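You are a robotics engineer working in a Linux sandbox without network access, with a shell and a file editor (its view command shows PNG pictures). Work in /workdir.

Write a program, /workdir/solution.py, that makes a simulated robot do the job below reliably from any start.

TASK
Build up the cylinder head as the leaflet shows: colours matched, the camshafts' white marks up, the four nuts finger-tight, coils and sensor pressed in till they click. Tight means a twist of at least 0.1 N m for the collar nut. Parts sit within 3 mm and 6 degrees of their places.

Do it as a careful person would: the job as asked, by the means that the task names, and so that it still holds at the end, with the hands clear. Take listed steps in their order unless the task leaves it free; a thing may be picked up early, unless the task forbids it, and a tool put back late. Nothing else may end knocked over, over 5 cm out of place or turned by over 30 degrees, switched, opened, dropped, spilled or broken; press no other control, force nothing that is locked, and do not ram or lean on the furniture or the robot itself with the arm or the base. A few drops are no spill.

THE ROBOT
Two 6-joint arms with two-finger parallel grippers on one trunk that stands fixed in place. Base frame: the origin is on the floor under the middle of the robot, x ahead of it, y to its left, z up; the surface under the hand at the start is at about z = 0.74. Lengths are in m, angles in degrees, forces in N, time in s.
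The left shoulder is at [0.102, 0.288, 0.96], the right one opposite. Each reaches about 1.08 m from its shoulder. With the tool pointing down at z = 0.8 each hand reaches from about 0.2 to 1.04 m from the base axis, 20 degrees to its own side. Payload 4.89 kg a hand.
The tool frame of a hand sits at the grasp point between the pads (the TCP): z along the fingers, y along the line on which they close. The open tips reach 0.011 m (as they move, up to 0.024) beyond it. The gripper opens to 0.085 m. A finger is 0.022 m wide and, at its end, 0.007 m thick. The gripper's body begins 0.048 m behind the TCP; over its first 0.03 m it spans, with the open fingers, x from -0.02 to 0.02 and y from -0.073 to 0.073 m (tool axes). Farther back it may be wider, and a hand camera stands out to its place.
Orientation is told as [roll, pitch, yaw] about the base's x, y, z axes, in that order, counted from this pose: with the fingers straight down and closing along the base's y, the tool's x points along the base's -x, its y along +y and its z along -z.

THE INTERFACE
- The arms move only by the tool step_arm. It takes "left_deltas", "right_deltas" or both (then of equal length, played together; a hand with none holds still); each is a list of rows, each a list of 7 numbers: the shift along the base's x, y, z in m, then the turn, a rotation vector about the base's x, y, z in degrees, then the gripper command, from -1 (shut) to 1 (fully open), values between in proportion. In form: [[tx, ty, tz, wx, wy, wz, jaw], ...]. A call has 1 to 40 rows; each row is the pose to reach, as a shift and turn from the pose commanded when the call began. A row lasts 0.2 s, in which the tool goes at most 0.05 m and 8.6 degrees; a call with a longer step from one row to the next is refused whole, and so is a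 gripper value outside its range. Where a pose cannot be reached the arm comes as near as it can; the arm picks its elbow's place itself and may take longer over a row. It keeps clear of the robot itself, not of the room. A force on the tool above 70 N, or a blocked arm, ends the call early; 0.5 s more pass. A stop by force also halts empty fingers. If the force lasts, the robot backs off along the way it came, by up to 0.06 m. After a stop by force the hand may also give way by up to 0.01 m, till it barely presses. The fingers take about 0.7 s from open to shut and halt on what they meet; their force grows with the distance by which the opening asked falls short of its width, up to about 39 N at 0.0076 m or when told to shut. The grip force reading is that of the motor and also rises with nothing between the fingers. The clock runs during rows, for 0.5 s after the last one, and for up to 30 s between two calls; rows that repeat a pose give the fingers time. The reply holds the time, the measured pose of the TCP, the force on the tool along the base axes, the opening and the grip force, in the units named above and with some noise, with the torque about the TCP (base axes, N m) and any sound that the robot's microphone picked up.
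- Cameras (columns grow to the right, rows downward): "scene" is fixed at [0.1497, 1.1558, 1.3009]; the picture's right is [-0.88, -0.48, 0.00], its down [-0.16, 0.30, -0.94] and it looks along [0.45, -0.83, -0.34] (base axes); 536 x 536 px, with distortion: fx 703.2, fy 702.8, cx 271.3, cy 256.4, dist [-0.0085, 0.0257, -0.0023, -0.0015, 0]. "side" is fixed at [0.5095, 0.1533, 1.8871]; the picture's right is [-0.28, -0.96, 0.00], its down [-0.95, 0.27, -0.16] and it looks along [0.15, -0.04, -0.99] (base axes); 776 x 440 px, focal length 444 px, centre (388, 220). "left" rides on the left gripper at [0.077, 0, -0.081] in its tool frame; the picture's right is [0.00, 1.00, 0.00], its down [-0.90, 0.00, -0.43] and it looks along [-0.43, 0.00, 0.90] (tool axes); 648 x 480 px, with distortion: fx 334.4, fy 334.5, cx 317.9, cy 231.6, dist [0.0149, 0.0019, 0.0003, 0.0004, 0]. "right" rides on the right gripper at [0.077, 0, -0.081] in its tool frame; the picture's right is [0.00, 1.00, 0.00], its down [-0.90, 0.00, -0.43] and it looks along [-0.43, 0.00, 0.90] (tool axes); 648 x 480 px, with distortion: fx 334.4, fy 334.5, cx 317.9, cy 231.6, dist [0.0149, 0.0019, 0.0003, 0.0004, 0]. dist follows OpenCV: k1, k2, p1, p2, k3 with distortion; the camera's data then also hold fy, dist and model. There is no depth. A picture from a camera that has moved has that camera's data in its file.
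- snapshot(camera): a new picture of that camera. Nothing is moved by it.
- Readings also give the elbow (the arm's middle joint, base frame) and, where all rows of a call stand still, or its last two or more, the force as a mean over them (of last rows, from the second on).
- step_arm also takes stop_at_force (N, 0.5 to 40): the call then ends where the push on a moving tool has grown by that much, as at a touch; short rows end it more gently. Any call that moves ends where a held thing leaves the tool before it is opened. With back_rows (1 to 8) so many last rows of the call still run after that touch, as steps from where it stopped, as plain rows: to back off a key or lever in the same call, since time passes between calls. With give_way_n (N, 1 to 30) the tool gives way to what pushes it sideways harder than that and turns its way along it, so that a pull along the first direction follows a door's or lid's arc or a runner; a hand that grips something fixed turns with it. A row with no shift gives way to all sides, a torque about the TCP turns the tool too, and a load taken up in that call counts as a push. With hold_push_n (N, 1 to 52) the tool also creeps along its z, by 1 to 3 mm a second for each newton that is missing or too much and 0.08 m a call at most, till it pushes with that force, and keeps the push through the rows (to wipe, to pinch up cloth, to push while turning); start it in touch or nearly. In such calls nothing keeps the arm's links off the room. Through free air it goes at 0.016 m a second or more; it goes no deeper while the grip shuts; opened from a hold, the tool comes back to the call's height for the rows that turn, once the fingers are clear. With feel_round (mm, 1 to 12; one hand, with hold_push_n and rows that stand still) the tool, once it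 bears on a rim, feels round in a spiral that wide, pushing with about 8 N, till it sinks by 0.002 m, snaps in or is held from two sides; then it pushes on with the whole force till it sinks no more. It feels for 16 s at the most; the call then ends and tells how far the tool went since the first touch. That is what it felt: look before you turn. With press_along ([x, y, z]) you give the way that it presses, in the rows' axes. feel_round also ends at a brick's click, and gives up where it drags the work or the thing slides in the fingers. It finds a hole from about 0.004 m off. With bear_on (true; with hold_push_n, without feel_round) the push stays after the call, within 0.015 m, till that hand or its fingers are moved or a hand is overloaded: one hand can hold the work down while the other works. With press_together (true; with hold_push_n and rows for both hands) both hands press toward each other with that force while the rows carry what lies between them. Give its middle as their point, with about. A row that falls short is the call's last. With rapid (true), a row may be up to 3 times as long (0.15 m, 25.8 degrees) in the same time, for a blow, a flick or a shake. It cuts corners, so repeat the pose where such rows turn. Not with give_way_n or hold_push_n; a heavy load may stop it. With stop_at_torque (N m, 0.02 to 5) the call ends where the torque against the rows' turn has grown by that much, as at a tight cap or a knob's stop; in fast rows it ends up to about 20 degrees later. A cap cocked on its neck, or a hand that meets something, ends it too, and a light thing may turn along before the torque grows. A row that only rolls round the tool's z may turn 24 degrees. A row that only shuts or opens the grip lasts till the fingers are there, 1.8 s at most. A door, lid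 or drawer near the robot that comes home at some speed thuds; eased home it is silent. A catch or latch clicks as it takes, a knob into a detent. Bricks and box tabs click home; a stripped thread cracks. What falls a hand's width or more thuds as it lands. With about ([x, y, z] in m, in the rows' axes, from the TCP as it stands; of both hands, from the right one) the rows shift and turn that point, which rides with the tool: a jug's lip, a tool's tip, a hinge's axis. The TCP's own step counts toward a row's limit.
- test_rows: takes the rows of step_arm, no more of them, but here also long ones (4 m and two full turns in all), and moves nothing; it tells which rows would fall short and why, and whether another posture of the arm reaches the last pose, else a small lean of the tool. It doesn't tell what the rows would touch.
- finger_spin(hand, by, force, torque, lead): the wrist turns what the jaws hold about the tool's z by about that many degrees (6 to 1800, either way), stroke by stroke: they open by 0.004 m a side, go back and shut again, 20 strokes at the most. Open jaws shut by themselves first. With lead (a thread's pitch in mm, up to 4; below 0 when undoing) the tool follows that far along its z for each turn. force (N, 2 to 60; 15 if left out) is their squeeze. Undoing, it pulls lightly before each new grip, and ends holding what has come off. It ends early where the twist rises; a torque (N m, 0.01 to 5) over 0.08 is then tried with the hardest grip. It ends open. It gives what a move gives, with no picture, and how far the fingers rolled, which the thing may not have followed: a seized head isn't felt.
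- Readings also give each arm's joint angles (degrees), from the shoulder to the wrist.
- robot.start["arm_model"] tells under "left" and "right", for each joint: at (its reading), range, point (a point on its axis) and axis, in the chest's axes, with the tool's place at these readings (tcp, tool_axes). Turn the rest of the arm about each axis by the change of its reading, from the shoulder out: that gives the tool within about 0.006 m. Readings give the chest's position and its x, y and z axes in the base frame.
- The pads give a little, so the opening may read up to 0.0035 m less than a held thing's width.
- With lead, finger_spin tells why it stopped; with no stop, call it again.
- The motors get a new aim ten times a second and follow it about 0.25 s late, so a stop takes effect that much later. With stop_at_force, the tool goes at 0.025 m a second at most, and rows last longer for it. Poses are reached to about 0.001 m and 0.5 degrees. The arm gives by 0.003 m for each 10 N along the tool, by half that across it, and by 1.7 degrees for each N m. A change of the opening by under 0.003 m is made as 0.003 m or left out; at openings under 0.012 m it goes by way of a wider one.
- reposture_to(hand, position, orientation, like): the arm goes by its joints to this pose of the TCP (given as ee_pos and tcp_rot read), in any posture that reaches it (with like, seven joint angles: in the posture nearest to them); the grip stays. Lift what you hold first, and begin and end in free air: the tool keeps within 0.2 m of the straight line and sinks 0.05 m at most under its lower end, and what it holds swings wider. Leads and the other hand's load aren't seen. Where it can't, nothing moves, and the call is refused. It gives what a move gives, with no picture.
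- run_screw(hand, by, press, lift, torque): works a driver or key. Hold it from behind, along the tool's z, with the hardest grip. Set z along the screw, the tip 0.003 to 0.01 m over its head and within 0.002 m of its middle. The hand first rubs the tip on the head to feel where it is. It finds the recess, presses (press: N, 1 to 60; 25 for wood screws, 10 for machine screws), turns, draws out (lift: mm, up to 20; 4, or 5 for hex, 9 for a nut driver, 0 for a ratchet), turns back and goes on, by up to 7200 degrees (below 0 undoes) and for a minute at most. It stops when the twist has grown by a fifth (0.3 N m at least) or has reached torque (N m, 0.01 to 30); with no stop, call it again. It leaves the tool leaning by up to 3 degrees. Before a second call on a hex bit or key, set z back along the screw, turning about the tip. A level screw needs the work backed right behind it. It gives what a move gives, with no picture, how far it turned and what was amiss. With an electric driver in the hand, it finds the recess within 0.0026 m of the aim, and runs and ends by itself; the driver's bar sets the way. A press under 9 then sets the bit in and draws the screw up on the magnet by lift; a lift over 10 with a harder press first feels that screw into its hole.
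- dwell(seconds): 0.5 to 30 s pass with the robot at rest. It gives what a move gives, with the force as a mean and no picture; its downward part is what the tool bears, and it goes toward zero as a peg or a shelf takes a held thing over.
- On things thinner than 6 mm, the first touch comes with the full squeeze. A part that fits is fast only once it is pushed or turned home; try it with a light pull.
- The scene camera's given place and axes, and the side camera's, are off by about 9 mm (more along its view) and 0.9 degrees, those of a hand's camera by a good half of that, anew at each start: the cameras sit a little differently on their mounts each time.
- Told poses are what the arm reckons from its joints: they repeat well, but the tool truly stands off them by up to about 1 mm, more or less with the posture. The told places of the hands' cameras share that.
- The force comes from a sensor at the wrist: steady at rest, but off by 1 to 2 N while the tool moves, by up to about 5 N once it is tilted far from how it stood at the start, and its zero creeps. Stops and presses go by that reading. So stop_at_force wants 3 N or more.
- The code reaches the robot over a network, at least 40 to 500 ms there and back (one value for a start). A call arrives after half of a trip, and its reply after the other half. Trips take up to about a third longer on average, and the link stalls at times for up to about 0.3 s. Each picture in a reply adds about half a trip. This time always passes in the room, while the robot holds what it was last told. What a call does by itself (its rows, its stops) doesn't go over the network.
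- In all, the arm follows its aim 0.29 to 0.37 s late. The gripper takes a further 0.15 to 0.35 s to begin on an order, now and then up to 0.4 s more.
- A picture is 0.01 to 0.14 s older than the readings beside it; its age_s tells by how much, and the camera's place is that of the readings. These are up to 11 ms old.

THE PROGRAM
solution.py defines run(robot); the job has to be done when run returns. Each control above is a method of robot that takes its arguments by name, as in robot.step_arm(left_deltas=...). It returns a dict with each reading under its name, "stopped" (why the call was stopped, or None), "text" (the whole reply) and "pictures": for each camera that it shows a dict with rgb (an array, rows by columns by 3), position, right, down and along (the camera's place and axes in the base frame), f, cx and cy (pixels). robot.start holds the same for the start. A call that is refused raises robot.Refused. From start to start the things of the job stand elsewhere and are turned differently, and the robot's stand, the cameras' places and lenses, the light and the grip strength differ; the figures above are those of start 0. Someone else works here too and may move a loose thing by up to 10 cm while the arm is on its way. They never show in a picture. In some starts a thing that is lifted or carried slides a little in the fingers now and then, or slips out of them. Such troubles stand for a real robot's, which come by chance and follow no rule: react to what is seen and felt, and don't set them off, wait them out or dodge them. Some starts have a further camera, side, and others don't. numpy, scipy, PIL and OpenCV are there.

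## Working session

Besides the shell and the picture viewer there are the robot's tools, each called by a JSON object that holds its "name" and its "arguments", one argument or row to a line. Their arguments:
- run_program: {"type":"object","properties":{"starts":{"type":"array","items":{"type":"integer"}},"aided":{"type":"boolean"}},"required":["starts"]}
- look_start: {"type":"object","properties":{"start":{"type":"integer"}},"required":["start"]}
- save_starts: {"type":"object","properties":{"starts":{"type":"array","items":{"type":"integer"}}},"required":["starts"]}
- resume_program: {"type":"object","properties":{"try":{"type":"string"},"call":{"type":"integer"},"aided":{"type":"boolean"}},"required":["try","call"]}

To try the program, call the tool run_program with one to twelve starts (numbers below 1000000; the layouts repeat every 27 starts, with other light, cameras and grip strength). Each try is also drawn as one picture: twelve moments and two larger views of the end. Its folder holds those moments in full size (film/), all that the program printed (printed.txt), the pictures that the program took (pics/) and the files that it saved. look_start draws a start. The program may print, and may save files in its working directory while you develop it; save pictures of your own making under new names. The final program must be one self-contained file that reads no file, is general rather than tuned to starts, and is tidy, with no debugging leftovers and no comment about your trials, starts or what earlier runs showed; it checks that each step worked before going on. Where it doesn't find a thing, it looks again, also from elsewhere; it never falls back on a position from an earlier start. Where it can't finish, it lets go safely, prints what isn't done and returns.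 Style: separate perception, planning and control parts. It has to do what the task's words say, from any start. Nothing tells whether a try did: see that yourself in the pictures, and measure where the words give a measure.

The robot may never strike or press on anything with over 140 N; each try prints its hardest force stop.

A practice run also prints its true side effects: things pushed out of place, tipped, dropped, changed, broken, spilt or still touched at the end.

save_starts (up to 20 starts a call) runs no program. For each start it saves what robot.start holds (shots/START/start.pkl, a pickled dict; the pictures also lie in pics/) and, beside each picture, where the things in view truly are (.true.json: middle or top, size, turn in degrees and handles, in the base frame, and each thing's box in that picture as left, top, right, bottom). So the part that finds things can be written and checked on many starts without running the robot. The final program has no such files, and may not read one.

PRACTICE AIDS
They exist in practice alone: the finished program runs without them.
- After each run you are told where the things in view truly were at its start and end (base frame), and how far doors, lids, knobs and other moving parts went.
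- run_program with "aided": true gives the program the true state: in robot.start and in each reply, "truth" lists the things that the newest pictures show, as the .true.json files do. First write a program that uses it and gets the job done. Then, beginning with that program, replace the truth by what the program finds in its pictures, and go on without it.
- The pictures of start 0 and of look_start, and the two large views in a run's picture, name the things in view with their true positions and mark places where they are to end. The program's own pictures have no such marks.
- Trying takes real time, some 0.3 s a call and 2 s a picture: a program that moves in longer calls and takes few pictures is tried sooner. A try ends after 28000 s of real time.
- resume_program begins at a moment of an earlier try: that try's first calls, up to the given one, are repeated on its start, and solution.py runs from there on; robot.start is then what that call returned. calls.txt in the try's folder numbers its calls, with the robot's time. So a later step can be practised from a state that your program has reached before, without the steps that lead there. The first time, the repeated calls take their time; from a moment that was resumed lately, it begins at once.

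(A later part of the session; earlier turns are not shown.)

```bash
cd /workdir; python3 - <<'E'
import glob,json
from PIL import Image
fs=sorted(glob.glob('runs/030_start266/pics/*.png'))[-12:]
W=Image.new('RGB',(648*3,480*2))
sel=fs[-6:]
for i,f in enumerate(sel):
    W.paste(Image.open(f),((i%3)*648,(i//3)*480)); print(f)
W.save('pics/a.png')
E
grep -c . runs/030_start266/calls.txt; grep -v "step_arm\|snapshot" runs/030_start266/calls.txt | head -30
```

```text
runs/030_start266/pics/658_right.png
runs/030_start266/pics/662_left.png
runs/030_start266/pics/664_left.png
runs/030_start266/pics/666_left.png
runs/030_start266/pics/668_left.png
runs/030_start266/pics/671_right.png
612
352 862.1 s finger_spin
353 924.6 s finger_spin
354 957.8 s finger_spin
390 1097.5 s finger_spin
391 1159.5 s finger_spin
392 1194.0 s finger_spin
411 1286.1 s finger_spin
412 1346.9 s finger_spin
413 1390.6 s finger_spin
442 1506.1 s finger_spin
443 1567.2 s finger_spin
444 1600.8 s finger_spin
```

View /workdir/pics/a.png

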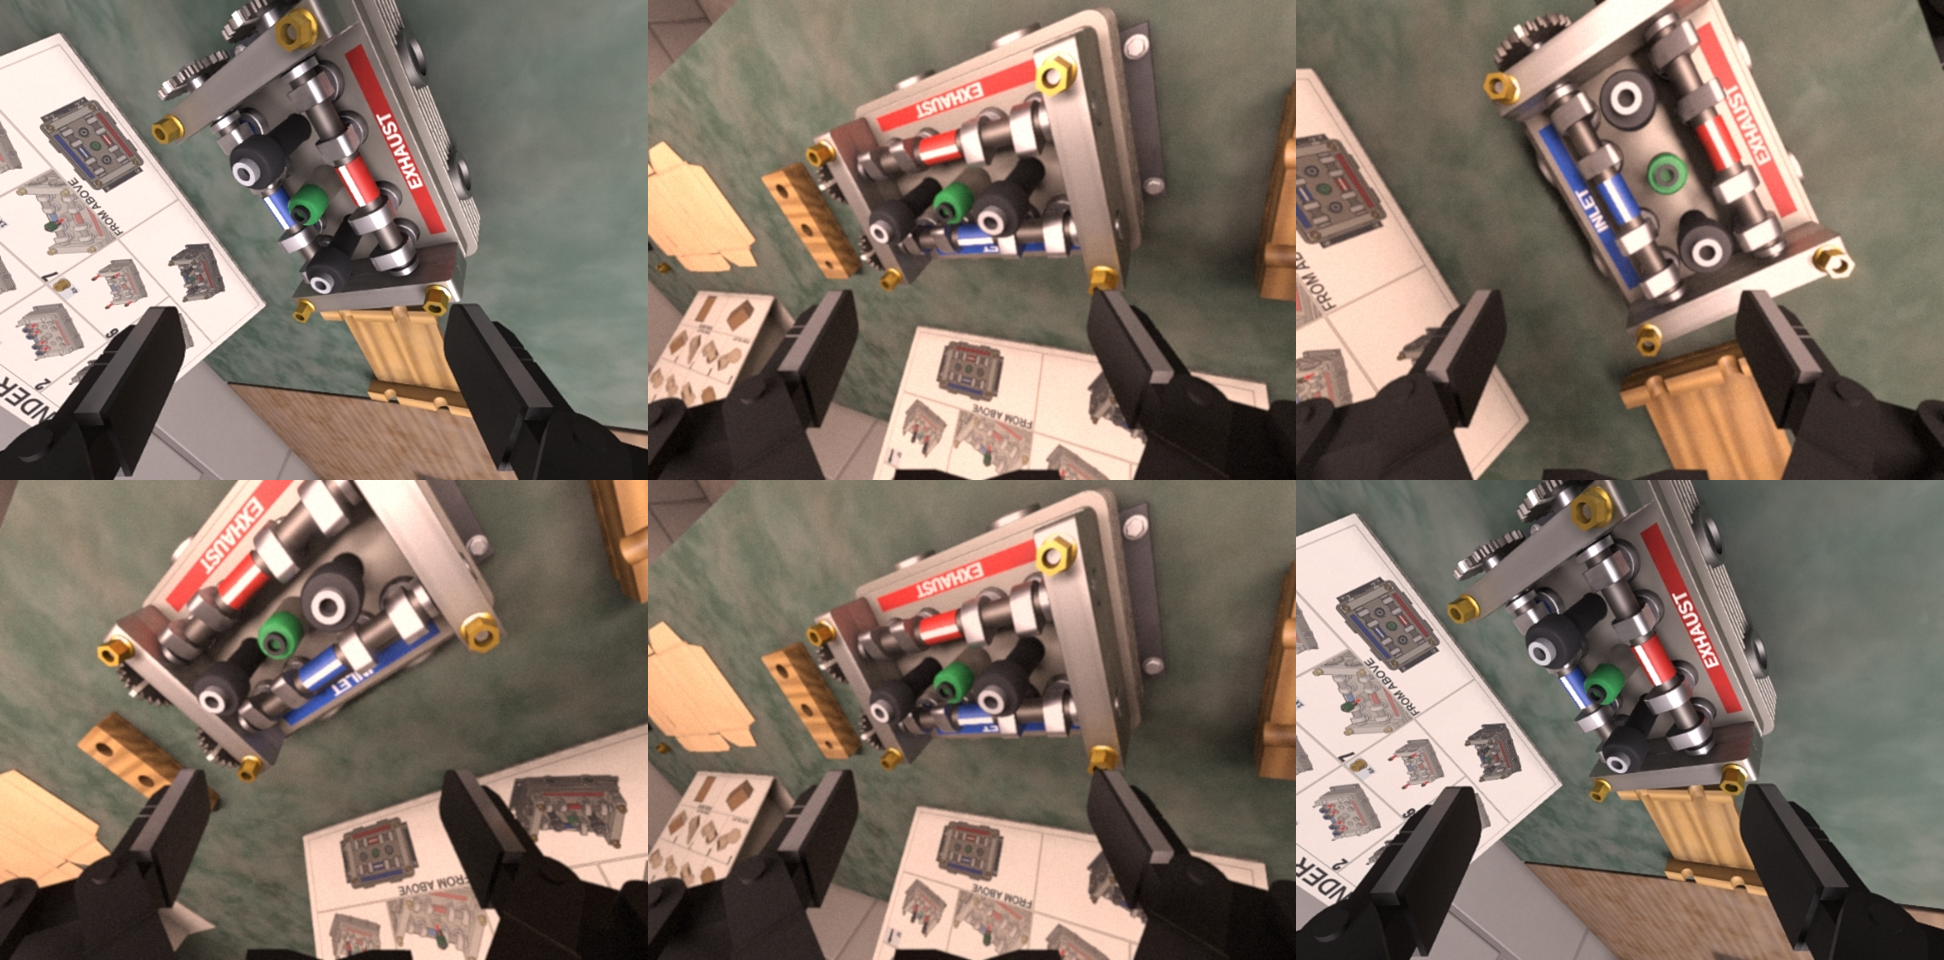

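View /workdir/runs/030_start266/film.png

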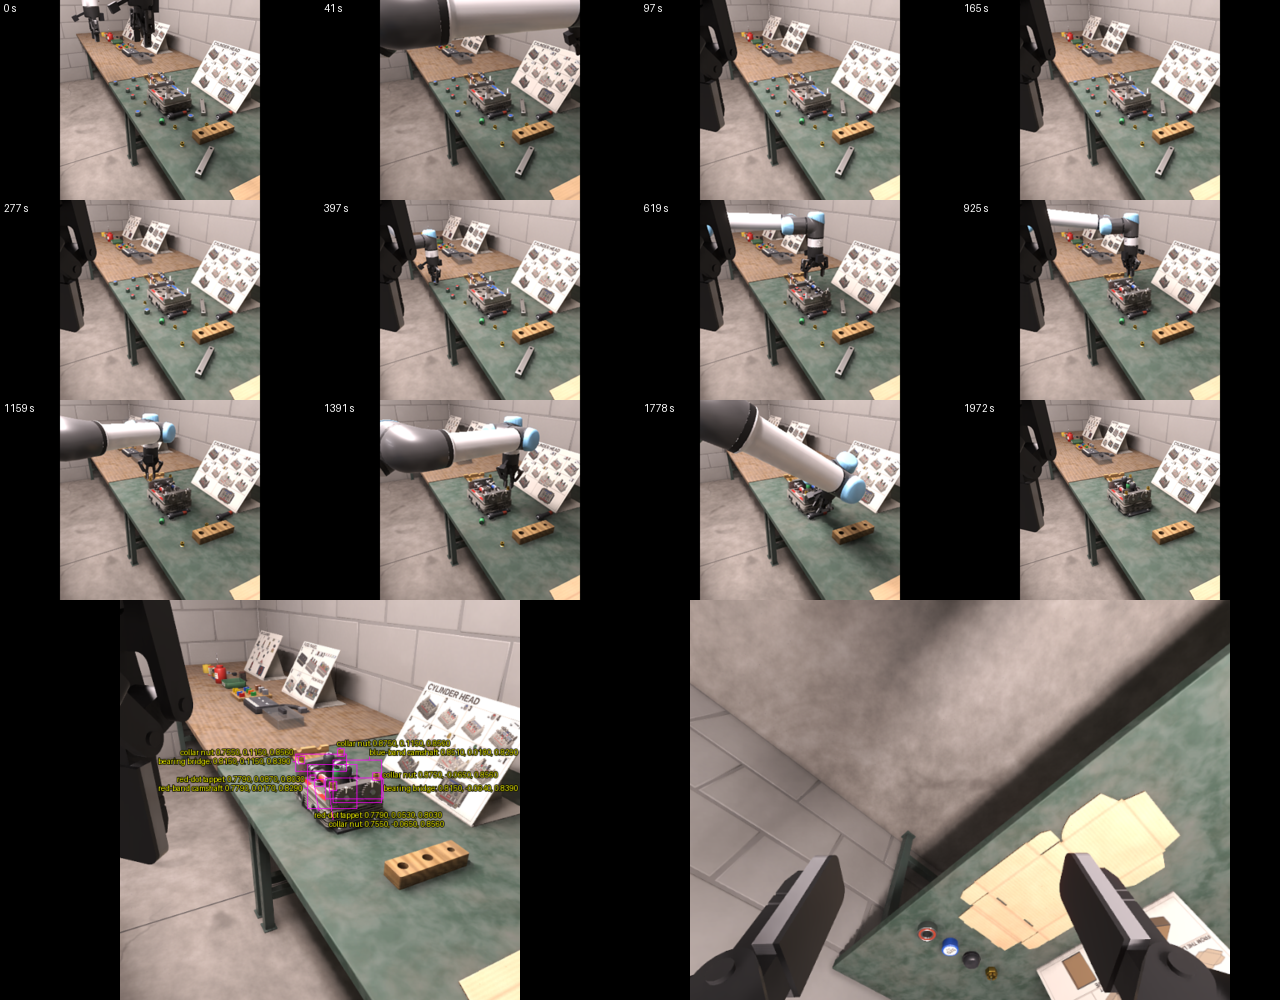

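```bash
cd /workdir; cat dev/common.py; cat dev/ends.py; cat runs/030_start266/pics/664_left.json; echo; grep -n "def \|^class " src/38_scene.py src/36_finding.py src/3[0-5]*.py src/2*.py | cut -c1-150
```

```text
import pickle,glob,sys,os,time,json
exec(''.join(open(f).read() for f in sorted(glob.glob('/workdir/src/*.py'))))
log=(lambda *a:print("   ",*a)) if os.environ.get("LOG") else lambda *a:None
np.set_printoptions(precision=2,suppress=True,linewidth=200)
def sheet(ims,cols,out):
    h=max(i.shape[0] for i in ims); w=max(i.shape[1] for i in ims)
    ims=[cv2.copyMakeBorder(np.ascontiguousarray(i),0,h-i.shape[0],0,w-i.shape[1],cv2.BORDER_CONSTANT) for i in ims]
    while len(ims)%cols: ims.append(np.zeros_like(ims[0]))
    cv2.imwrite(out,np.vstack([np.hstack(ims[i:i+cols]) for i in range(0,len(ims),cols)])[...,::-1])
def ortho(view,T,xr,yr,res=0.25,grid=10,gain=1.0):
    xs=np.arange(xr[0],xr[1]+1e-6,res); ys=np.arange(yr[1],yr[0]-1e-6,-res)
    P=np.stack(list(np.meshgrid(xs,ys))+[np.zeros((len(ys),len(xs)))],-1)*MM
    px=view.project(place(T,P)).astype(np.float32)
    im=np.clip(cv2.remap(view.raw,px,None,cv2.INTER_CUBIC)*gain,0,255).astype(np.uint8)
    if grid:
        o=im.copy()
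        for x in np.arange(np.ceil(xr[0]/grid)*grid,xr[1],grid):
            u=int(round((x-xr[0])/res)); cv2.line(o,(u,0),(u,im.shape[0]),(255,255,0),1); cv2.putText(im,f'{x:.0f}',(u+2,10),0,0.35,(0,255,255))
        for y in np.arange(np.ceil(yr[0]/grid)*grid,yr[1],grid):
            v=int(round((yr[1]-y)/res)); cv2.line(o,(0,v),(im.shape[1],v),(255,255,0),1); cv2.putText(im,f'{y:.0f}',(2,v-2),0,0.35,(0,255,255))
        im=cv2.addWeighted(im,0.7,o,0.3,0)
    return im
def overlay(view,items,sc=3,pad=15,crop=True,others=(),gain=1.0):
    im=cv2.resize(np.clip(view.raw*gain,0,255).astype(np.uint8),None,fx=sc,fy=sc,interpolation=cv2.INTER_CUBIC); allp=[]
    for model,T in items:
        m=Match(view,model,T,2,others); px=view.project(place(T,m.points)); e=m.errors(T); allp.append(px)
        for p,ee,w in zip(px,e,m.weights):
            cv2.circle(im,tuple(np.round(((p+0.5)*sc-0.5)*16).astype(int)),16,(0,255,0) if abs(ee)<0.8 and w>0.3 else (255,0,255),-1,cv2.LINE_AA,4)
    if crop and len(np.vstack(allp)):
        a=np.vstack(allp); lo=np.maximum(a.min(0)-pad,0).astype(int)*sc; hi=(a.max(0)+pad).astype(int)*sc
        im=im[lo[1]:hi[1],lo[0]:hi[0]]
    return im
def fit_dims(views,builder,dims,pose_of,spread,dspread=3.0,reaches=(5,4,3,2,2),others=(),fixed=()):
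    names=[k for k in dims if k not in fixed]; dims=dict(dims); x=np.zeros(len(spread)); n=len(x); tot=np.zeros(len(names))
    for reach in reaches:
        M=builder(**dims); T=pose_of(x); data=[]
        for v in views:
            eye=place(inverse(T),v.eye); P=outline_points(M.outlines,eye)[0]
            m=Match(v,M,T,reach,others)
            if not len(m.points): continue
            idx=np.array([np.argmin(np.linalg.norm(P-q,axis=1)) for q in m.points]); J=[]
            for k in names:
                for eps in(1e-4,-1e-4):
                    Q=outline_points(builder(**{**dims,k:dims[k]+eps}).outlines,eye)[0]
                    if len(Q)==len(P): break
                J.append((Q-P)[idx]/eps if len(Q)==len(P) else 0*P[idx])
            data.append((m,np.array(J)))
        def res(y):
            T=pose_of(y[:n])
            return np.concatenate([dot(m.view.project(place(T,m.points+np.tensordot(y[n:],J,1)))-m.edges,m.normals) for m,J in data])
        y,sd=robust_solve(res,np.concatenate([m.weights for m,J in data]),np.r_[spread,[dspread]*len(names)],np.r_[x,np.zeros(len(names))],0.45*reach)
        x=y[:n]
        for k,dv in zip(names,y[n:]): dims[k]+=dv
    print({k:round(float(v),2) for k,v in dims.items()},'x',x,'px',np.median(np.abs(res(y))).round(2))
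    return dims,pose_of(x)
def load0(pattern,run='runs/004_start0'):
    c=pickle.load(open('dev/cal1.pkl','rb')); out=[]
    fing=[box((-12,12),(s*42,s*60),(-60,12)) for s in(-1,1)]
    for f in sorted(glob.glob(f'{run}/{pattern}.pkl')):
        p=pickle.load(open(f,'rb')); F=c['frames'].get(f,camera_frame(p)@c['corr'][p['cam']])
        if f in c['frames']: F=c['H']['left']@inverse(c['H'][p['cam']])@F
        out.append(View(p,F,screens=moved(fing,pose(p['p'],p['R'])))); out[-1].pic=p
    return out,shifted(c['H']['left'],[0,0,0.0005])
def sweep(views,T,xr,yr,zs):
    o=[]
    for z in zs:
        ims=[]
        for v in views:
            g=cv2.cvtColor(ortho(v,T@pose([0,0,z*MM]),xr,yr,0.5,0),cv2.COLOR_RGB2GRAY).astype(np.float32)
            g=np.log(g+10); m=np.hypot(cv2.Sobel(g,-1,1,0),cv2.Sobel(g,-1,0,1)); ims.append(np.minimum(m,0.8))
        o.append(np.mean(np.mean(ims,0)**3))
    return zs[int(np.argmax(o))],np.array(o)
def run_views(run,cal=None,idx=None):
    rec=pickle.load(open(f'{run}/rec.pkl','rb')); files=[f for f in sorted(glob.glob(f'{run}/pics/*.png'),key=lambda f:int(os.path.basename(f).split('_')[0])) if '/000_' not in f]; out=[]
    for i,(r,f) in enumerate(zip(rec,files)):
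        if idx is not None and i not in idx: continue
        p=json.load(open(f[:-4]+'.json')); p['rgb']=cv2.imread(f)[...,::-1].copy()
        mount,gains=(cal[r['side']][0],cal[r['side']][2]) if cal and r['side'] in cal else (r['mount'],r['gains'])
        t,l,_=hand_solids(r['opening']); v=View(p,r['tool']@mount,gains,moved(t+l,r['tool'])); v.tool=r['tool']; v.side=r['side']; v.index=i; v.rec=r; out.append(v)
    return out
def truth(n):
    d={}
    for f in glob.glob(f'/workdir/shots/{n}/pics/*.true.json'):
        for t in json.load(open(f))['things']: d[(t['name'],tuple(t['centre']))]=t
    return list(d.values())
def surveys():
    for run in sorted(glob.glob('runs/00[56]_*'),key=lambda r:int(r.split('start')[1])):
        cal=pickle.load(open(f'{run}/cal.pkl','rb')); n=int(run.split('start')[1])
        H=list(cal.values())[-1][1].copy(); H[:3,3]=np.mean([c[1][:3,3] for c in cal.values()],0)
        yield n,run_views(run,cal),H
def draw(view,things,sc=1):
    im=cv2.resize(view.raw,None,fx=sc,fy=sc,interpolation=cv2.INTER_CUBIC)
    for t in things:
        for s in t.solids:
            P=s.corners()
            if ((P-view.eye)@view.frame[:3,2]).min()<0.03: continue
            cv2.polylines(im,[cv2.convexHull(np.int32(np.round(((view.project(P)+0.5)*sc-0.5)*16)))],True,(255,255,0),1,cv2.LINE_AA,4)
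    return im
KINDS={k.name:k for k in PARTS+[LEAFLET,BLOCK,CRADLE]}
class FakeRobot:
    def __init__(s,n): s.start=pickle.load(open(f'/workdir/shots/{n}/start.pkl','rb'))
def world(n):
    H,things,bench=pickle.load(open('dev/worlds.pkl','rb'))[n]; sc=Scene(H); sc.bench=bench; sc.things=[Thing(KINDS[k],T) for k,T in things]
    r=FakeRobot(n); return sc,[Arm(r,s) for s in('left','right')]
def state(f):
    st=pickle.load(open(f,'rb')); sc=Scene(st['head']); sc.bench=st['bench']; seats={s.name:s for s in SEATS}
    for k,T,s in st['things']: sc.things.append(Thing(KINDS[k],T)); sc.things[-1].seat=seats.get(s)
    class R: start=st['start']
    arms=[Arm(R,s) for s in('left','right')]
    for a in arms: a.__dict__.update(st['arms'][a.side])
    return sc,arms
TRUE_NAMES={'blue tappet':'blue-dot tappet','red tappet':'red-dot tappet','blue camshaft':'blue-band camshaft','red camshaft':'red-band camshaft','bridge':'bearing bridge','nut':'collar nut'}
def true_near(rec,name,p):
    c=[t for t in rec['truth'] or [] if t['name']==TRUE_NAMES.get(name)]
    return min(c,key=lambda t:np.linalg.norm(np.array(t['centre'])-p)) if c else None
def recs(run): return pickle.load(open(f'{run}/rec.pkl','rb'))
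def survey_views(run):
    """scan views, calibration views, later views of a run's survey, with the final calibration; and the head"""
    st=pickle.load(open(f'{run}/state_bluetappet1.pkl','rb')); R=recs(run); k=sum(r['call']<=st['call'] for r in R)
    V=run_views(run,{s:(a['mount'],None,a['gains']) for s,a in st['arms'].items()},range(k)); H=st['head']
    near=[i for i,v in enumerate(V) if np.linalg.norm(v.eye-H[:3,3])<0.32]
    for v in V[:near[-1]+1]:
        v.frame=shifted(v.frame,st['arms'][v.side]['offset'])
    return V[:near[0]],V[near[0]:near[-1]+1],V[near[-1]+1:],H
def survey_runs(): return sorted((os.path.dirname(f) for f in glob.glob('runs/*/state_bluetappet1.pkl')),key=lambda r:(r[5:8],int(r.split('start')[1])))
# usage: ends.py RUN : the last hand picture of each run, side by side
exec(open('dev/common.py').read())
ims=[]
for run in sorted(glob.glob('runs/'+sys.argv[1]+'*'),key=lambda r:int(r.split('start')[1])):
    f=sorted(glob.glob(run+'/pics/*.png'),key=lambda f:int(os.path.basename(f).split('_')[0]))[-int(sys.argv[2]) if len(sys.argv)>2 else -2]
    im=np.ascontiguousarray(cv2.imread(f)[30:370,110:540,::-1]); cv2.putText(im,run.split('start')[1],(3,16),0,0.6,(255,255,0),2); ims.append(im)
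sheet(ims,4,'pics/a.png')
{"position": [0.8118, 0.0095, 1.0496], "right": [-0.8657, 0.4863, -0.1185], "down": [0.452, 0.8612, 0.2325], "along": [0.2152, 0.1477, -0.9653], "f": 334.4, "cx": 317.9, "cy": 231.6, "fy": 334.5, "dist": [0.0149, 0.0019, 0.0003, 0.0004, 0], "model": "radial", "age_s": 0.135}
src/38_scene.py:5:class Scene:
src/38_scene.py:8:    def __init__(self, head):
src/38_scene.py:12:    def level(self):
src/38_scene.py:15:    def solids(self, *without):
src/38_scene.py:18:    def obstacles(self, *without):
src/38_scene.py:25:    def loose(self, kind):
src/38_scene.py:28:    def missing(self, kind):
src/38_scene.py:31:    def search(self, views):
src/38_scene.py:39:    def add(self, thing, views):
src/38_scene.py:51:    def part_in(self, seat):
src/38_scene.py:54:    def fallen(self, kind, views, centres):
src/38_scene.py:64:    def track(self, thing, views, slack=4 * MM, sway=None):
src/38_scene.py:79:    def check_ends(self, thing, views):
src/38_scene.py:87:    def check_way_up(self, thing, views):
src/38_scene.py:95:    def refresh(self, thing, views):
src/38_scene.py:111:    def bears(self, thing):
src/38_scene.py:117:    def forget_gone(self, views):
src/38_scene.py:129:    def sits(self, thing, views):
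src/38_scene.py:143:    def head_in(self, view, others):
src/38_scene.py:148:    def to_edge(self, points):
src/38_scene.py:154:    def free_spots(self, margin):
src/38_scene.py:165:def outdoes(kind, other, fit):
src/38_scene.py:170:def toothed(kind, T, views, others):
src/38_scene.py:184:def with_marks(kind, T, views, others):
src/38_scene.py:207:def held_pose(kind, hold, view):
src/38_scene.py:212:    def fitted(spread, start=0.0):
src/36_finding.py:5:class Thing:
src/36_finding.py:8:    def __init__(self, kind, T, quality=1.0):
src/36_finding.py:12:    def solids(self):
src/36_finding.py:16:    def middle(self):
src/36_finding.py:19:    def overlaps(self, other):
src/36_finding.py:26:def solids_of(things):
src/36_finding.py:30:def best_first(things):
src/36_finding.py:34:def free_moves(T, centre):
src/36_finding.py:41:def reaches_for(views, point, slack):
src/36_finding.py:47:def refit(kind, T, views, others, slack=4 * MM, sway=None):
src/36_finding.py:55:def refit_lengthwise(kind, T, views, others, slack=4 * MM, sway=None):
src/36_finding.py:63:def likeliest(kind, fits):
src/36_finding.py:69:def zone_points(head, step):
src/36_finding.py:74:class Survey:
src/36_finding.py:77:    def __init__(self, views, head, things):
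src/36_finding.py:85:    def add(self, things):
src/36_finding.py:91:    def missing(self, kind):
src/36_finding.py:94:    def complete(self):
src/36_finding.py:110:    def accept(self, candidates, least):
src/36_finding.py:116:    def admits(self, thing):
src/36_finding.py:127:    def share_of(self, tint, solids, middle):
src/36_finding.py:132:    def seeing(self, point):
src/36_finding.py:135:    def votes(self, tint, points, views):
src/36_finding.py:144:    def tint_scores(self, kind, poses, views):
src/36_finding.py:149:    def in_zone(self, points):
src/36_finding.py:153:    def rated(self, kind, T):
src/36_finding.py:158:    def sweep(self, kind, places, yaws):
src/36_finding.py:172:    def find_leaflet(self):
src/36_finding.py:177:    def find_wooden(self, kind):
src/36_finding.py:184:    def seeds(self, view, mask, least, most):
src/36_finding.py:195:    def guesses(self, kind, view, pixel, mark, rests):
src/36_finding.py:215:    def attempt(self, kind, view, pixel, mark, rests):
src/36_finding.py:223:    def tinted_parts(self):
src/36_finding.py:236:    def left_overs(self):
src/36_finding.py:245:    def cradled_shafts(self):
src/36_finding.py:254:    def standing_coils(self):
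src/36_finding.py:259:    def bench(self):
src/30_vision.py:5:class View:
src/30_vision.py:8:    def __init__(self, picture, frame=None, gains=(1.0, 1.0, 1.0), screens=()):
src/30_vision.py:19:    def balance(self, gains):
src/30_vision.py:24:    def tints(self):
src/30_vision.py:28:    def pixel_size(self, point):
src/30_vision.py:32:    def eye(self):
src/30_vision.py:35:    def project(self, points, frame=None):
src/30_vision.py:48:    def cells(self, pixels):
src/30_vision.py:52:    def rays(self, pixels):
src/30_vision.py:58:    def on_level(self, pixels, z):
src/30_vision.py:63:    def shows(self, points, others=(), border=4):
src/30_vision.py:70:    def covered(self, solids, grow=0.0):
src/30_vision.py:83:    def sample(self, pixels, image=None):
src/30_vision.py:91:def camera_frame(picture):
src/30_vision.py:96:def outline_points(outlines, eye):
src/30_vision.py:103:def find_edges(view, points, tangents, outwards, cues, reach):
src/30_vision.py:127:class Match:
src/30_vision.py:130:    def __init__(self, view, model, T, reach, others=()):
src/30_vision.py:139:    def errors(self, T, frame=None):
src/30_vision.py:142:    def agreement(self, T):
src/30_vision.py:147:def robust_solve(errors_of, weights, spread, x, scale, rounds=3):
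src/30_vision.py:159:class Fit:
src/30_vision.py:162:    def __init__(self, views, model, pose_of, spread, reaches=(5, 3, 2), others=(), start=0.0):
src/30_vision.py:167:            def errors_of(x):
src/32_tints.py:5:def hue_and_saturation(rgb):
src/32_tints.py:10:def disc(diameter):
src/32_tints.py:15:def tint_masks(rgb, pixel_size):
src/32_tints.py:20:    def near(middle, width, least):
src/32_tints.py:31:def blobs(mask, least=6):
src/34_head.py:1:def label_strips(view, hue, level, least):
src/34_head.py:18:def level_moves(T):
src/34_head.py:23:def head_guesses(view, level):
src/34_head.py:38:def find_head(view, level):
src/34_head.py:48:def white_balance(views, head):
src/34_head.py:59:def calibrate(views, mount, head):
src/34_head.py:72:    def errors_of(x):
src/20_things.py:21:def saddle_walls(foot, top, cue=ANY):
src/20_things.py:32:def head_model():
src/20_things.py:52:def fingertip(opening):
src/20_things.py:57:def hand_solids(opening):
src/22_parts.py:1:class Kind(Model):
src/22_parts.py:9:    def __init__(self, name, count, solids, outlines, tint, mark, rests, spots=(), usual=1, sway=0.5, axis=EZ,
src/22_parts.py:19:    def mistakable(self, T):
src/22_parts.py:24:    def stays(self, T):
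src/22_parts.py:28:    def lies_as_usual(self, T):
src/22_parts.py:32:def resting(height, pitch=90.0, axis=EY):
src/22_parts.py:37:def grid(xs, ys, zs):
src/22_parts.py:41:def tappet(colour, radius, dot_radius):
src/22_parts.py:48:def camshaft(colour):
src/22_parts.py:72:def bridge():
src/22_parts.py:73:    def edge(x, z, stretches):
src/22_parts.py:92:def nut():
src/22_parts.py:100:def sensor():
src/22_parts.py:108:def coil():
src/22_parts.py:116:def block():
src/22_parts.py:124:def cradle():
src/22_parts.py:133:def leaflet():
src/24_seats.py:1:class Seat:
src/24_seats.py:4:    def __init__(self, name, kind, x, y, z, R=np.eye(3), proud=0.0):
src/24_seats.py:7:    def holds(self, T):
src/24_seats.py:14:    def pockets(self, kind):
src/24_seats.py:21:def assembly_stages():
```

```bash
cd /workdir; cat src/38_scene.py
```

```text
# ======================================================================================
# PERCEPTION: keeping track of the scene
# ======================================================================================

class Scene:
    """What is known of the bench: the head's pose and all things."""

    def __init__(self, head):
        self.head, self.things, self.bench = head, [], None

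    @property
    def level(self):
        return self.head[2, 3] - DECK_HEIGHT * MM

    def solids(self, *without):
        return moved(HEAD.solids, self.head) + solids_of(thing for thing in self.things if thing not in without)

    def obstacles(self, *without):
        """The solids, the bench, and walls round the zone, since nothing is known of what lies beyond."""
        (left, right), (_, back), height = ZONE[0], ZONE[1], (-400, 215)
        bounds = [box((-2000, 2000), (-2000, 2000), (-400, -DECK_HEIGHT)), box((-2000, 2000), (back, 2000), height),
                  box((-2000, left), (-200, back), height), box((right, 2000), (-200, back), height)]
        return moved(bounds, self.head) + self.solids(*without)

    def loose(self, kind):
        return [thing for thing in self.things if thing.kind is kind and thing.seat is None]

    def missing(self, kind):
        return kind.count - sum(thing.kind is kind for thing in self.things)

    def search(self, views):
        """Adds the missing things that the views show lying on the bench."""
        survey = Survey(views, self.head, self.things)
        for thing in survey.complete()[len(self.things):]:
            self.add(thing, views)
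        if self.bench is None:
            self.bench = survey.bench()

    def add(self, thing, views):
        if thing.kind in PARTS:
            thing.pose = refit_lengthwise(thing.kind, thing.pose, views, self.solids(), 3 * MM).pose
        if thing.kind in CAMSHAFTS.values():
            fits = [refit(thing.kind, T, views, self.solids(), 6 * MM) for T in (thing.pose, thing.pose @ END_FOR_END)]
            thing.pose = fits[1].pose if fits[1].merit > fits[0].merit + 15 else thing.pose
            thing.pose = with_marks(thing.kind, thing.pose, views, self.solids())
        self.things.append(thing)
        for seat in SEATS:
            if seat.kind is thing.kind and not self.part_in(seat) and seat.holds(inverse(self.head) @ thing.pose):
                thing.seat = seat

    def part_in(self, seat):
        return next((thing for thing in self.things if thing.seat is seat), None)

    def fallen(self, kind, views, centres):
        """The likeliest candidates for a missing part, lying in any way round these points."""
        survey = Survey(views, self.head, self.things)
        starts = [thing.pose for thing in survey.tinted_parts() + survey.standing_coils() + survey.left_overs()
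                  if thing.kind is kind and thing.quality > 0.4]
        starts += [self.head @ T for seat in SEATS if not self.part_in(seat) for T in seat.pockets(kind)]
        found = [thing for near in centres
                 for thing in Dragnet(survey, near, lambda places: self.to_edge(places) > -0.02).candidates(kind, starts)]
        return best_first(found)

    def track(self, thing, views, slack=4 * MM, sway=None):
        """Fits a thing anew. Tells whether it is still about where it was."""
        others = self.solids(thing)
        fit = refit_lengthwise(thing.kind, thing.pose, views, others, slack, sway)
        if fit.quality < 0.5 and len(views) > 1:
            fits = [refit_lengthwise(thing.kind, shifted(thing.pose, rise * MM * EZ), views, others, slack, sway) for rise in (-12, -6, 6)]
            fit = max([fit] + fits, key=lambda other: other.quality + 0.08 * (other is fit))
        log('      track', thing.kind.name, len(views), round(fit.quality, 2), fit.count, fit.x)  #dev
        if fit.support < 12 or fit.quality < thing.kind.plausible:
            return False
        thing.pose, thing.quality = fit.pose, fit.quality
        if thing.kind in CAMSHAFTS.values():
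            thing.pose = with_marks(thing.kind, thing.pose, views, others)
        return True

    def check_ends(self, thing, views):
        """Turns a camshaft's pose end for end if these close views show its sprocket at the other end."""
        own, other = (toothed(thing.kind, T, views, self.solids(thing)) for T in (thing.pose, thing.pose @ END_FOR_END))
        log('      ends', round(own, 2), round(other, 2), 'FLIPPED' * int(other > own + 0.7))  #dev
        if other > own + 0.7:
            thing.pose = thing.pose @ END_FOR_END
            self.track(thing, views)

    def check_way_up(self, thing, views):
        """Turns a part's pose over if these close views show it the other way up."""
        fit, *others = (refit(thing.kind, T, views, self.solids(thing), 2 * MM) for T in (thing.pose, *thing.kind.mistakable(thing.pose)))
        other = max(others, key=lambda other: other.merit)
        if outdoes(thing.kind, other, fit):
            log('TURNED OVER', thing.kind.name, round(fit.merit), round(other.merit))  #dev
            thing.pose = other.pose

    def refresh(self, thing, views):
        """Takes anew the pose of a wooden thing that may have been nudged or pushed aside, if the views show it well."""
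        views = [view for view in views if view.shows(place(thing.pose, thing.kind.skin)).mean() > 0.5]
        if not views:
            return
        fit = refit(thing.kind, thing.pose, views, self.solids(thing), 5 * MM)
        if fit.quality > 0.6:
            thing.pose = fit.pose
            return
        survey = Survey(views, self.head, [other for other in self.things if other is not thing])
        places = thing.pose[:3, 3] + grid(range(-104, 105, 8), range(-104, 105, 8), [0]) * MM
        found = survey.sweep(thing.kind, places, heading(thing.pose[:3, 0]) + np.arange(-45.0, 46.0, 5.0))
        log('      refresh', thing.kind.name, len(views), round(fit.quality, 2), round(survey.rated(thing.kind, thing.pose).quality, 2), [(round(t.quality, 2), np.round(np.multiply(apart(t.pose, thing.pose), (1000, 1)))) for t in found[:1]])  #dev
        if found and found[0].quality > max(0.25, 1.5 * survey.rated(thing.kind, thing.pose).quality):
            thing.pose = found[0].pose

    def bears(self, thing):
        """Whether a thing rests on the bench or on something else, and neither floats nor lies sunk."""
        skin = place(thing.pose, thing.kind.skin)
        height = skin[:, 2].min() - self.level
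        return height > -4 * MM and min(height, *(solid.distance(skin).min() for solid in self.solids(thing))) < 5 * MM

    def forget_gone(self, views):
        """Forgets the loose things in whose places the views show the bare bench, and gives them."""
        gone = []
        for thing in [thing for thing in self.things if thing.seat is None and thing.kind is not LEAFLET]:
            others, skin = self.solids(thing), place(thing.pose, thing.kind.skin[::3])
            seeing = [view for view in views if view.shows(skin, others, 10).mean() > 0.7]
            shown = [view.tints["bench"][view.covered(thing.solids, -2 * MM)] for view in seeing]
            if shown and np.concatenate(shown + [[0]]).mean() > 0.6 and refit(thing.kind, thing.pose, seeing, others).quality < 0.3:
                gone.append(thing)
        self.things = [thing for thing in self.things if thing not in gone]
        return gone

    def sits(self, thing, views):
        """Whether the views show a part in its seat, and the right way up. Takes a camshaft's roll anew."""
        kind, others = thing.kind, self.solids(thing)
        if kind in CAMSHAFTS.values():
            thing.pose = with_marks(kind, thing.pose, views, others)
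            if any(other.kind is BRIDGE and other.seat for other in self.things):
                return True
        fit, *wrong = (Fit(views, kind, free_moves(T, kind.middle), (1.5, 1.5, 1.0, 2, 2, 1), (4, 3, 2), others)
                       for T in (thing.pose, *kind.mistakable(thing.pose)))
        log('      sits', thing.seat.name, len(views), round(fit.quality, 2), fit.count, round(fit.merit), [round(w.merit) for w in wrong], fit.x)  #dev
        if fit.quality < 0.35 or any(outdoes(kind, other, fit) for other in wrong):
            return False
        return thing.seat.holds(inverse(self.head) @ fit.pose)

    def head_in(self, view, others):
        """The head's pose as this view has it, which also takes out the arm's own errors."""
        fit = Fit([view], HEAD, free_moves(self.head, np.zeros(3)), (2, 2, 0.5, 0.15, 0.15, 0.3), (4, 3, 2), others)
        return fit.pose if fit.support > 50 and fit.quality > 0.4 else self.head

    def to_edge(self, points):
        """How far inside the bench's outline these points lie."""
        corners = self.bench[:, 0]
        inwards = unit(np.roll(corners, -1, axis=0) - corners)[:, ::-1] * [-1, 1]
        return dot(points[..., None, :2] - corners, inwards).min(-1)

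    def free_spots(self, margin):
        """Points on the bench that lie at least this far from its edges and from everything on it."""
        points = zone_points(self.head, 20)
        points = points[self.to_edge(points) > margin]
        room = np.min([solid.distance(points + 0.01 * EZ) for solid in self.solids()], axis=0)
        return points[room > margin]


END_FOR_END = pose(R=turn(EX, 180))


def outdoes(kind, other, fit):
    """Whether the fit of a look-alike pose is clearly the better one. It takes more for a bridge, whose sides differ little."""
    return other.merit > fit.merit + (3 + 0.2 * fit.merit if kind is BRIDGE else 2)


def toothed(kind, T, views, others):
    """How clearly the views show teeth where a camshaft at T has its sprocket's rim; below 0 if all is smooth there."""
    rim, score = place(T, turn(EZ, np.arange(0, 360, 2)) @ [24.5, 0, 109.3] * MM), 0.0
    shaft = moved([solid for solid in kind.solids if solid.frame[2, 3] < 0.1], T)
    for view in views:
        cells = view.cells(view.project(rim))
        shade = cv2.GaussianBlur(np.log(view.rgb.mean(-1) + 12), (0, 0), 0.9)
        slopes = np.hypot(*np.gradient(shade))[cells]
        shown = view.shows(rim, others) & ~view.covered(view.screens + shaft, 2 * MM)[cells]
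        for counted, least, most in ((shown, -1, 0), (shown & ~view.covered(others, 1.5 * MM)[cells], 0, 1)):
            score += np.clip(np.log(np.median(slopes[counted]) / 0.032 + 1e-3), least, most) if counted.sum() > 25 else 0.0
    return score


def with_marks(kind, T, views, others):
    """A camshaft's pose, rolled about its axis to where its white marks show, or else the noses of its lobes."""
    rolls = np.arange(-180.0, 180.0, 3.0)
    poses = T @ pose(R=turn(EZ, rolls))
    along = grid([9.6], [0], range(-10, 11, 4)) * MM
    scores, counts = np.zeros(len(rolls)), np.zeros(len(rolls))
    for view in views:
        points = place(poses, along)
        shown = view.shows(points, others) & (dot(unit(view.eye - points), poses[:, None, :3, 0]) > 0.3)
        colours = view.sample(view.project(points))
        scores += np.sum(shown * colours.min(-1) / (colours.max(-1) + 10), axis=1)
        counts += shown.sum(1)
    whiteness = np.where(counts > 2, scores / np.maximum(counts, 1), 0.0)
    whiteness = np.mean([np.roll(whiteness, shift) for shift in range(-3, 4)], axis=0)
    if whiteness.max() < 0.62:
        matches = [[Match(view, kind.noses, rolled, 2, others) for view in views] for rolled in poses]
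        merits = [sum(match.agreement(rolled) - 0.35 * len(match.points) for match in row) for rolled, row in zip(poses, matches)]
        merits = uniform_filter1d(np.array(merits) - 1.5 * counts + 3.0 * (np.abs(rolls) < 8), 5, mode="wrap")
        return poses[np.argmax(merits)] if counts.any() else T
    start, marks = poses[np.argmax(whiteness)], Model(kind.solids, kind.marks)
    return Fit(views, marks, lambda x: start @ pose(R=turn(EZ, x[0])), (10,), (3, 2), others).pose


def held_pose(kind, hold, view):
    """The tool's pose in the frame of the part that it holds, fitted from about hold; None if the part doesn't show."""
    sag = turn(EY, np.degrees(np.arctan2(-view.tool[2, 0], -view.tool[2, 2])))
    pads = pose((fingertip(0.025) - 6 * MM) * EZ, sag)

    def fitted(spread, start=0.0):
        return Fit([view], kind, lambda x: view.tool @ pads @ small_move(x) @ inverse(pads) @ inverse(hold),
                   spread, (6, 4, 3, 2), start=start)

    fit = fitted((0.7, 0.3, 0.7, 0.4, 1.5, 0.4))
    slid = max((fitted((0.8, 0.4, 3.0, 1.0, 5.0, 1.0), np.array([across, 0, down, 0, angle, 0]))
                for across, down, angle in product((-4, 0, 4), (-3, 0, 3, 6, 10), (-10, 0, 10))), key=lambda fit: fit.merit)
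    log('in hand', fit.x, 'q', round(fit.quality, 2), fit.count, round(fit.merit), 'wide', slid.x, round(slid.quality, 2), slid.count, round(slid.merit))  #dev
    if slid.merit > 1.4 * fit.merit + 3:
        log('SLID', slid.x)  #dev
        fit = slid
    return inverse(fit.pose) @ view.tool if fit.quality > 0.33 else None
```

```bash
cd /workdir; cat src/34_head.py; cat src/24_seats.py; sed -n 1,25p src/30_vision.py; sed -n 100,185p src/30_vision.py; sed -n 48,71p src/22_parts.py
```

```text
def label_strips(view, hue, level, least):
    """Middle and direction of each strip of this hue, and at least this saturation, that may be one of the head's labels."""
    hues, saturation = hue_and_saturation(view.rgb)
    mask = (np.abs(wrap(hues - hue)) < 22) & (saturation > least)
    pieces = [view.on_level(pixels, level)[:, :2] for pixels in sorted(blobs(mask, 12), key=len)[-40:]]
    joined = [np.vstack([a, b]) for i, a in enumerate(pieces) for b in pieces[:i]
              if np.linalg.norm(a.mean(0) - b.mean(0)) < 0.12]
    strips = []
    for points in pieces + joined:
        middle, (length, width), angle = cv2.minAreaRect(np.float32(points / MM))
        if length < width:
            length, width, angle = width, length, angle + 90
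        if 110 < length < 175 and width < 24:
            strips.append((np.r_[middle, level / MM] * MM, angle))
    return strips


def level_moves(T):
    """The poses that lie shifted from T and turned about the vertical."""
    return lambda x: pose(T[:3, 3] + x[:3] * MM, turn(EZ, x[3]) @ T[:3, :3])


def head_guesses(view, level):
    """Rough poses of the head in batches, the likelier first: from both its labels, also if glare pales them, then from one."""
    lone = []
    for least in (0.38, 0.26, 0.17):
        blues, reds = (label_strips(view, hue, level, least) for hue in (222, 358))
        pairs = [(view.eye + scale * ((blue + red) / 2 - view.eye), yaw)
                 for (blue, blue_angle), (red, red_angle) in product(blues, reds)
                 for scale, yaw in [(2 * LABEL_Y * MM / np.linalg.norm(blue - red), heading(blue - red) - 90)]
                 if 0.8 < scale < 1.25 and all(abs(wrap(2 * (angle - yaw))) < 24 for angle in (blue_angle, red_angle))]
        yield pairs[:12]
        lone += [(middle - side * LABEL_Y * MM * turn(EZ, yaw) @ EY, yaw)
                 for side, strips in ((1, blues), (-1, reds)) for middle, angle in strips[:3] for yaw in (angle, angle + 180)]
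    yield lone


def find_head(view, level):
    """The head's pose, fitted to a view, or None. level is about the deck's height."""
    for guesses in head_guesses(view, level):
        fits = [Fit([view], HEAD, level_moves(pose(middle, turn(EZ, yaw))), (10, 10, 10, 5), (5, 4, 3, 2)) for middle, yaw in guesses]
        fits = [fit for fit in fits if fit.quality > 0.4 and fit.support > 100]
        if fits:
            return max(fits, key=lambda fit: fit.support)
    return None


def white_balance(views, head):
    """The colour gains under which the head's deck looks grey."""
    spots = place(head, DECK_SPOTS)
    colours = np.concatenate([view.sample(view.project(spots), view.raw)[view.shows(spots, moved(HEAD.solids, head))]
                              for view in views]).astype(float)
    colours = colours[(colours.max(1) < 245) & (colours.min(1) > 30)]
    if len(colours) < 5:
        return np.ones(3)
    return np.median(colours.mean(1, keepdims=True) / colours, axis=0)


def calibrate(views, mount, head):
    """The camera's true place on the hand and the head's pose, from views of the head out of many directions."""
    seen = []
    for view in views:
        start = find_head(view, head[2, 3])
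        start = start.pose if start else head
        fit = Fit([view], HEAD, lambda x: start @ small_move(x), (8, 8, 8, 2, 2, 2), (5, 3, 2))
        if fit.quality > 0.45 and fit.support > 120:
            seen.append(Match(view, HEAD, fit.pose, 2))
    if len(seen) < 4:
        return None
    head_of = level_moves(head)

    def errors_of(x):
        return np.concatenate([match.errors(head_of(x[6:]), match.view.tool @ mount @ small_move(x)) for match in seen])

    x, weights = np.zeros(10), np.concatenate([match.weights for match in seen])
    for scale in (30.0, 4.0, 1.5, 0.9):
        x = robust_solve(errors_of, weights, (8, 8, 8, 1, 1, 1, 20, 20, 20, 5), x, scale, 2)
    if np.median(np.abs(errors_of(x))) > 0.6:
        return None
    return mount @ small_move(x), head_of(x[6:])


class Seat:
    """A part's place in the head. Until it is finished, the part may stand proud by so many mm."""

    def __init__(self, name, kind, x, y, z, R=np.eye(3), proud=0.0):
        self.name, self.kind, self.pose, self.proud = name, kind, pose(np.array([x, y, z]) * MM, R), proud * MM

    def holds(self, T):
        """Whether a part at this pose in the head's frame is in the seat; its turn about its own z is left aside."""
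        off = place(T, self.kind.middle) - place(self.pose, self.kind.middle)
        askew = self.kind is BRIDGE and abs(T[1, 0]) > 0.06
        return (np.linalg.norm(off[:2]) < 2.5 * MM and -3 * MM < off[2] < self.proud + 2.5 * MM and not askew
                and angle_between(T[:3, 2], self.pose[:3, 2]) < (4 if self.kind.radius > 0.07 else 12))

    def pockets(self, kind):
        """The poses in which a part may have fallen into this seat while it is empty."""
        if kind is self.kind:
            return [T for rise in {0.0, self.proud} for top in [shifted(self.pose, rise * EZ)] for T in (top, *kind.mistakable(top))]
        return [pose([*self.pose[:2, 3], -20 * MM])] if kind is SENSOR and self.kind is COIL else []


def assembly_stages():
    """The seats in the leaflet's order, in the stages after which the work is looked over."""
    tappets = [Seat(f"{colour} tappet {i + 1}", TAPPETS[colour], x, ROW_Y[colour], -15)
               for colour in ROW_Y for i, x in enumerate(BORE_X)]
    shafts = [Seat(f"{colour} camshaft", CAMSHAFTS[colour], 0, ROW_Y[colour], WALL_TOP, np.array([EZ, -EY, EX]).T) for colour in ROW_Y]
    bridges = [Seat(f"bridge {i + 1}", BRIDGE, x, 0, WALL_TOP) for i, x in enumerate(WALL_X)]
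    nuts = [Seat(f"nut {i + 1}", NUT, x, y, WALL_TOP + 20, proud=7.7) for i, (x, y) in enumerate(product(WALL_X, STUD_Y))]
    sensor = [Seat("sensor", SENSOR, 0, 0, BOSS_TOP - 20, proud=1.1)]
    coils = [Seat(f"coil {i + 1}", COIL, x, 0, -29, proud=1.1) for i, x in enumerate(WELL_X)]
    return [tappets, shafts + bridges, nuts + sensor + coils]


STAGES = assembly_stages()
SEATS = [seat for stage in STAGES for seat in stage]


# ======================================================================================
# PERCEPTION: pictures, and fitting the parts' outlines to them
# ======================================================================================

class View:
    """A picture with its camera model. The camera's frame has x right, y down and z ahead."""

    def __init__(self, picture, frame=None, gains=(1.0, 1.0, 1.0), screens=()):
        self.told = camera_frame(picture)
        self.frame = self.told if frame is None else frame
        self.focal = np.array([picture["f"], picture.get("fy", picture["f"])], float)
        self.centre = np.array([picture["cx"], picture["cy"]], float)
        self.dist = np.array(picture.get("dist", np.zeros(5)), float)
        self.raw = picture["rgb"]
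        self.size = np.array(self.raw.shape[1::-1])
        self.screens = list(screens)
        self.balance(gains)

    def balance(self, gains):
        self.rgb = cv2.GaussianBlur(self.raw.astype(np.float32), (0, 0), 0.6) * np.float32(gains)
        self._tints = None

    @property
    def tints(self):
        self._tints = self._tints or tint_masks(self.rgb, (self.eye[2] - BENCH_LEVEL) / self.focal[0])
    return [np.concatenate(column) for column in zip(*pieces)] + [np.concatenate(cues)]


def find_edges(view, points, tangents, outwards, cues, reach):
    """Searches across an outline for the edge it makes in the picture.

    A cue is the colour direction in which the inside of the outline exceeds the outside, or zero
    for an edge of any kind. Gives the edge pixels, the outline's normals and the edges' contrast.
    """
    pixels = view.project(points)
    along = unit(view.project(points + 1e-4 * tangents) - pixels)
    normals = np.stack([-along[:, 1], along[:, 0]], -1)
    normals *= np.where(dot(normals, view.project(points + 1e-4 * outwards) - pixels) < 0, -1.0, 1.0)[:, None]
    steps = np.arange(-np.ceil(2 * reach) - 3, np.ceil(2 * reach) + 4) / 2
    lines = pixels[:, None] + steps[:, None] * normals[:, None]
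    colours = sum(view.sample(lines + side * along[:, None]) for side in (-1.2, 0.0, 1.2)) / 3
    colours = np.sqrt(np.maximum(colours, 0.0) + 10.0)
    drop, steps = colours[:, :-4] - colours[:, 4:], steps[2:-2]
    contrast = np.where(cues.any(1)[:, None], dot(drop, cues[:, None]), np.linalg.norm(drop, axis=-1))
    left, middle, right = contrast[:, :-2], contrast[:, 1:-1], contrast[:, 2:]
    peaks = np.where((middle >= left) & (middle > right), np.maximum(middle, 0.0), 0.0)
    best = np.argmax(np.sqrt(peaks) * np.exp(-0.5 * (steps[1:-1] / max(reach, 1.0)) ** 2), axis=1)
    left, middle, right, peak = (values[np.arange(len(points)), best] for values in (left, middle, right, peaks))
    offset = steps[1:-1][best] + 0.25 * np.clip((right - left) / np.maximum(2 * middle - left - right, 1e-6), -1, 1)
    return pixels + offset[:, None] * normals, normals, peak


class Match:
    """The edges that one view shows of a model at about the pose T."""

    def __init__(self, view, model, T, reach, others=()):
        eye = place(inverse(T), view.eye)
        points, tangents, outwards, cues = outline_points(model.outlines, eye)
        seen = view.shows(place(T, points), others) & ~hidden(eye, points, model.solids, -0.3 * MM)
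        self.view, self.points, R = view, points[seen], T[:3, :3]
        self.edges, self.normals, contrast = find_edges(
            view, place(T, self.points), tangents[seen] @ R.T, outwards[seen] @ R.T, cues[seen], reach)
        self.weights = np.clip((contrast - 0.15) / 0.6, 0.0, 1.0)

    def errors(self, T, frame=None):
        return dot(self.view.project(place(T, self.points), frame) - self.edges, self.normals)

    def agreement(self, T):
        within = max(0.8, 0.4 * MM / self.view.pixel_size(T[:3, 3]))
        return np.sum(self.weights * (np.abs(self.errors(T)) < within))


def robust_solve(errors_of, weights, spread, x, scale, rounds=3):
    """Gauss-Newton steps on pixel errors with outliers; spread is each unknown's prior about zero."""
    prior = np.diag(1.0 / np.asarray(spread, float) ** 2)
    for _ in range(rounds):
        errors = errors_of(x)
        slopes = np.stack([errors_of(x + 0.01 * e) - errors for e in np.eye(len(x))], -1) / 0.01
        trust = weights / (1 + (errors / scale) ** 2) ** 2 / max(scale, 0.7) ** 2
        normal = slopes.T @ (slopes * trust[:, None]) + prior
        x = x - np.linalg.solve(normal, slopes.T @ (trust * errors) + prior @ x)
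    return x


class Fit:
    """A model's pose, fitted to views. pose_of gives the pose for a vector of unknowns in mm and degrees."""

    def __init__(self, views, model, pose_of, spread, reaches=(5, 3, 2), others=(), start=0.0):
        self.x = np.zeros(len(spread)) + start
        for reach in reaches:
            matches = [Match(view, model, pose_of(self.x), reach, others) for view in views]

            def errors_of(x):
                T = pose_of(x)
                return np.concatenate([match.errors(T) for match in matches])

            weights = np.concatenate([match.weights for match in matches])
            self.x = robust_solve(errors_of, weights, spread, self.x, 0.45 * reach)
        self.pose = pose_of(self.x)
        self.count = len(weights)
        self.support = sum(match.agreement(self.pose) for match in matches)
        self.quality = self.support / max(self.count, 10)
        self.merit = self.support - 0.25 * self.count


def camshaft(colour):
    solids = [rod(9.2, -15.2, 15.2), rod(8.3, -75, 75), rod(9.3, 79, 106.3), rod(9.3, -100.5, -79),
              rod(11.5, 75, 79), rod(11.5, -79, -75), rod(26.5, 106.3, 112.4)]
    outlines = [Flanks(9.2, -13, 13, CUE[colour]), Ring(9.3, -100.5, count=16)]
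    outlines += [Ring(25, z, count=32) for z in (106.3, 112.4)]
    noses = []
    for way in (-1, 1):
        outlines += [Hoop(9.2, 15.2 * way, way, CUE[colour]), Hoop(11.5, 79 * way, way, count=16),
                     Flanks(9.3, 82 * way, 98 * way, step=3.0), Flanks(8.3, 37 * way, 53 * way, step=3.0)]
        for z in (28 * way, 62 * way):
            solids += [rod(12.5, z - 6, z + 6), rod(5.5, z - 6, z + 6, 10, 10 * way)]
            outlines += [Hoop(12.5, z + 6 * side, side, count=16) for side in (-1, 1)]
            noses += [Hoop(5.5, z + 6 * side, side, count=12, x=10, y=10 * way) for side in (-1, 1)]
            noses += [Flanks(5.5, z - 4.5, z + 4.5, x=10, y=10 * way)]
    shaft = grid([0], [0], [*range(-96, -18, 8), *range(20, 100, 8)])
    kind = Kind(f"{colour} camshaft", 1, solids, outlines, colour, (0, 0, 0),
                [resting(32.3, 0), resting(18, 4.6), resting(43, 0)],
                [("grey", shaft, 1.0), ("grey", grid([0], [-20, -14, 14, 20], [109]), 0.3)], usual=3, sway=8.0, plausible=0.36)
    kind.marks = [Line((9.6, 2.6 * way, -14), (9.6, 2.6 * way, 14), -way * EY, CUE[colour], 1.5) for way in (-1, 1)]
    kind.marks += [Line((27.3, 2 * way, 106.3), (27.3, 2 * way, 112.4), way * EY, LIGHT, 1.0) for way in (-1, 1)]
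    kind.noses = Model(solids, noses)
    return kind
```

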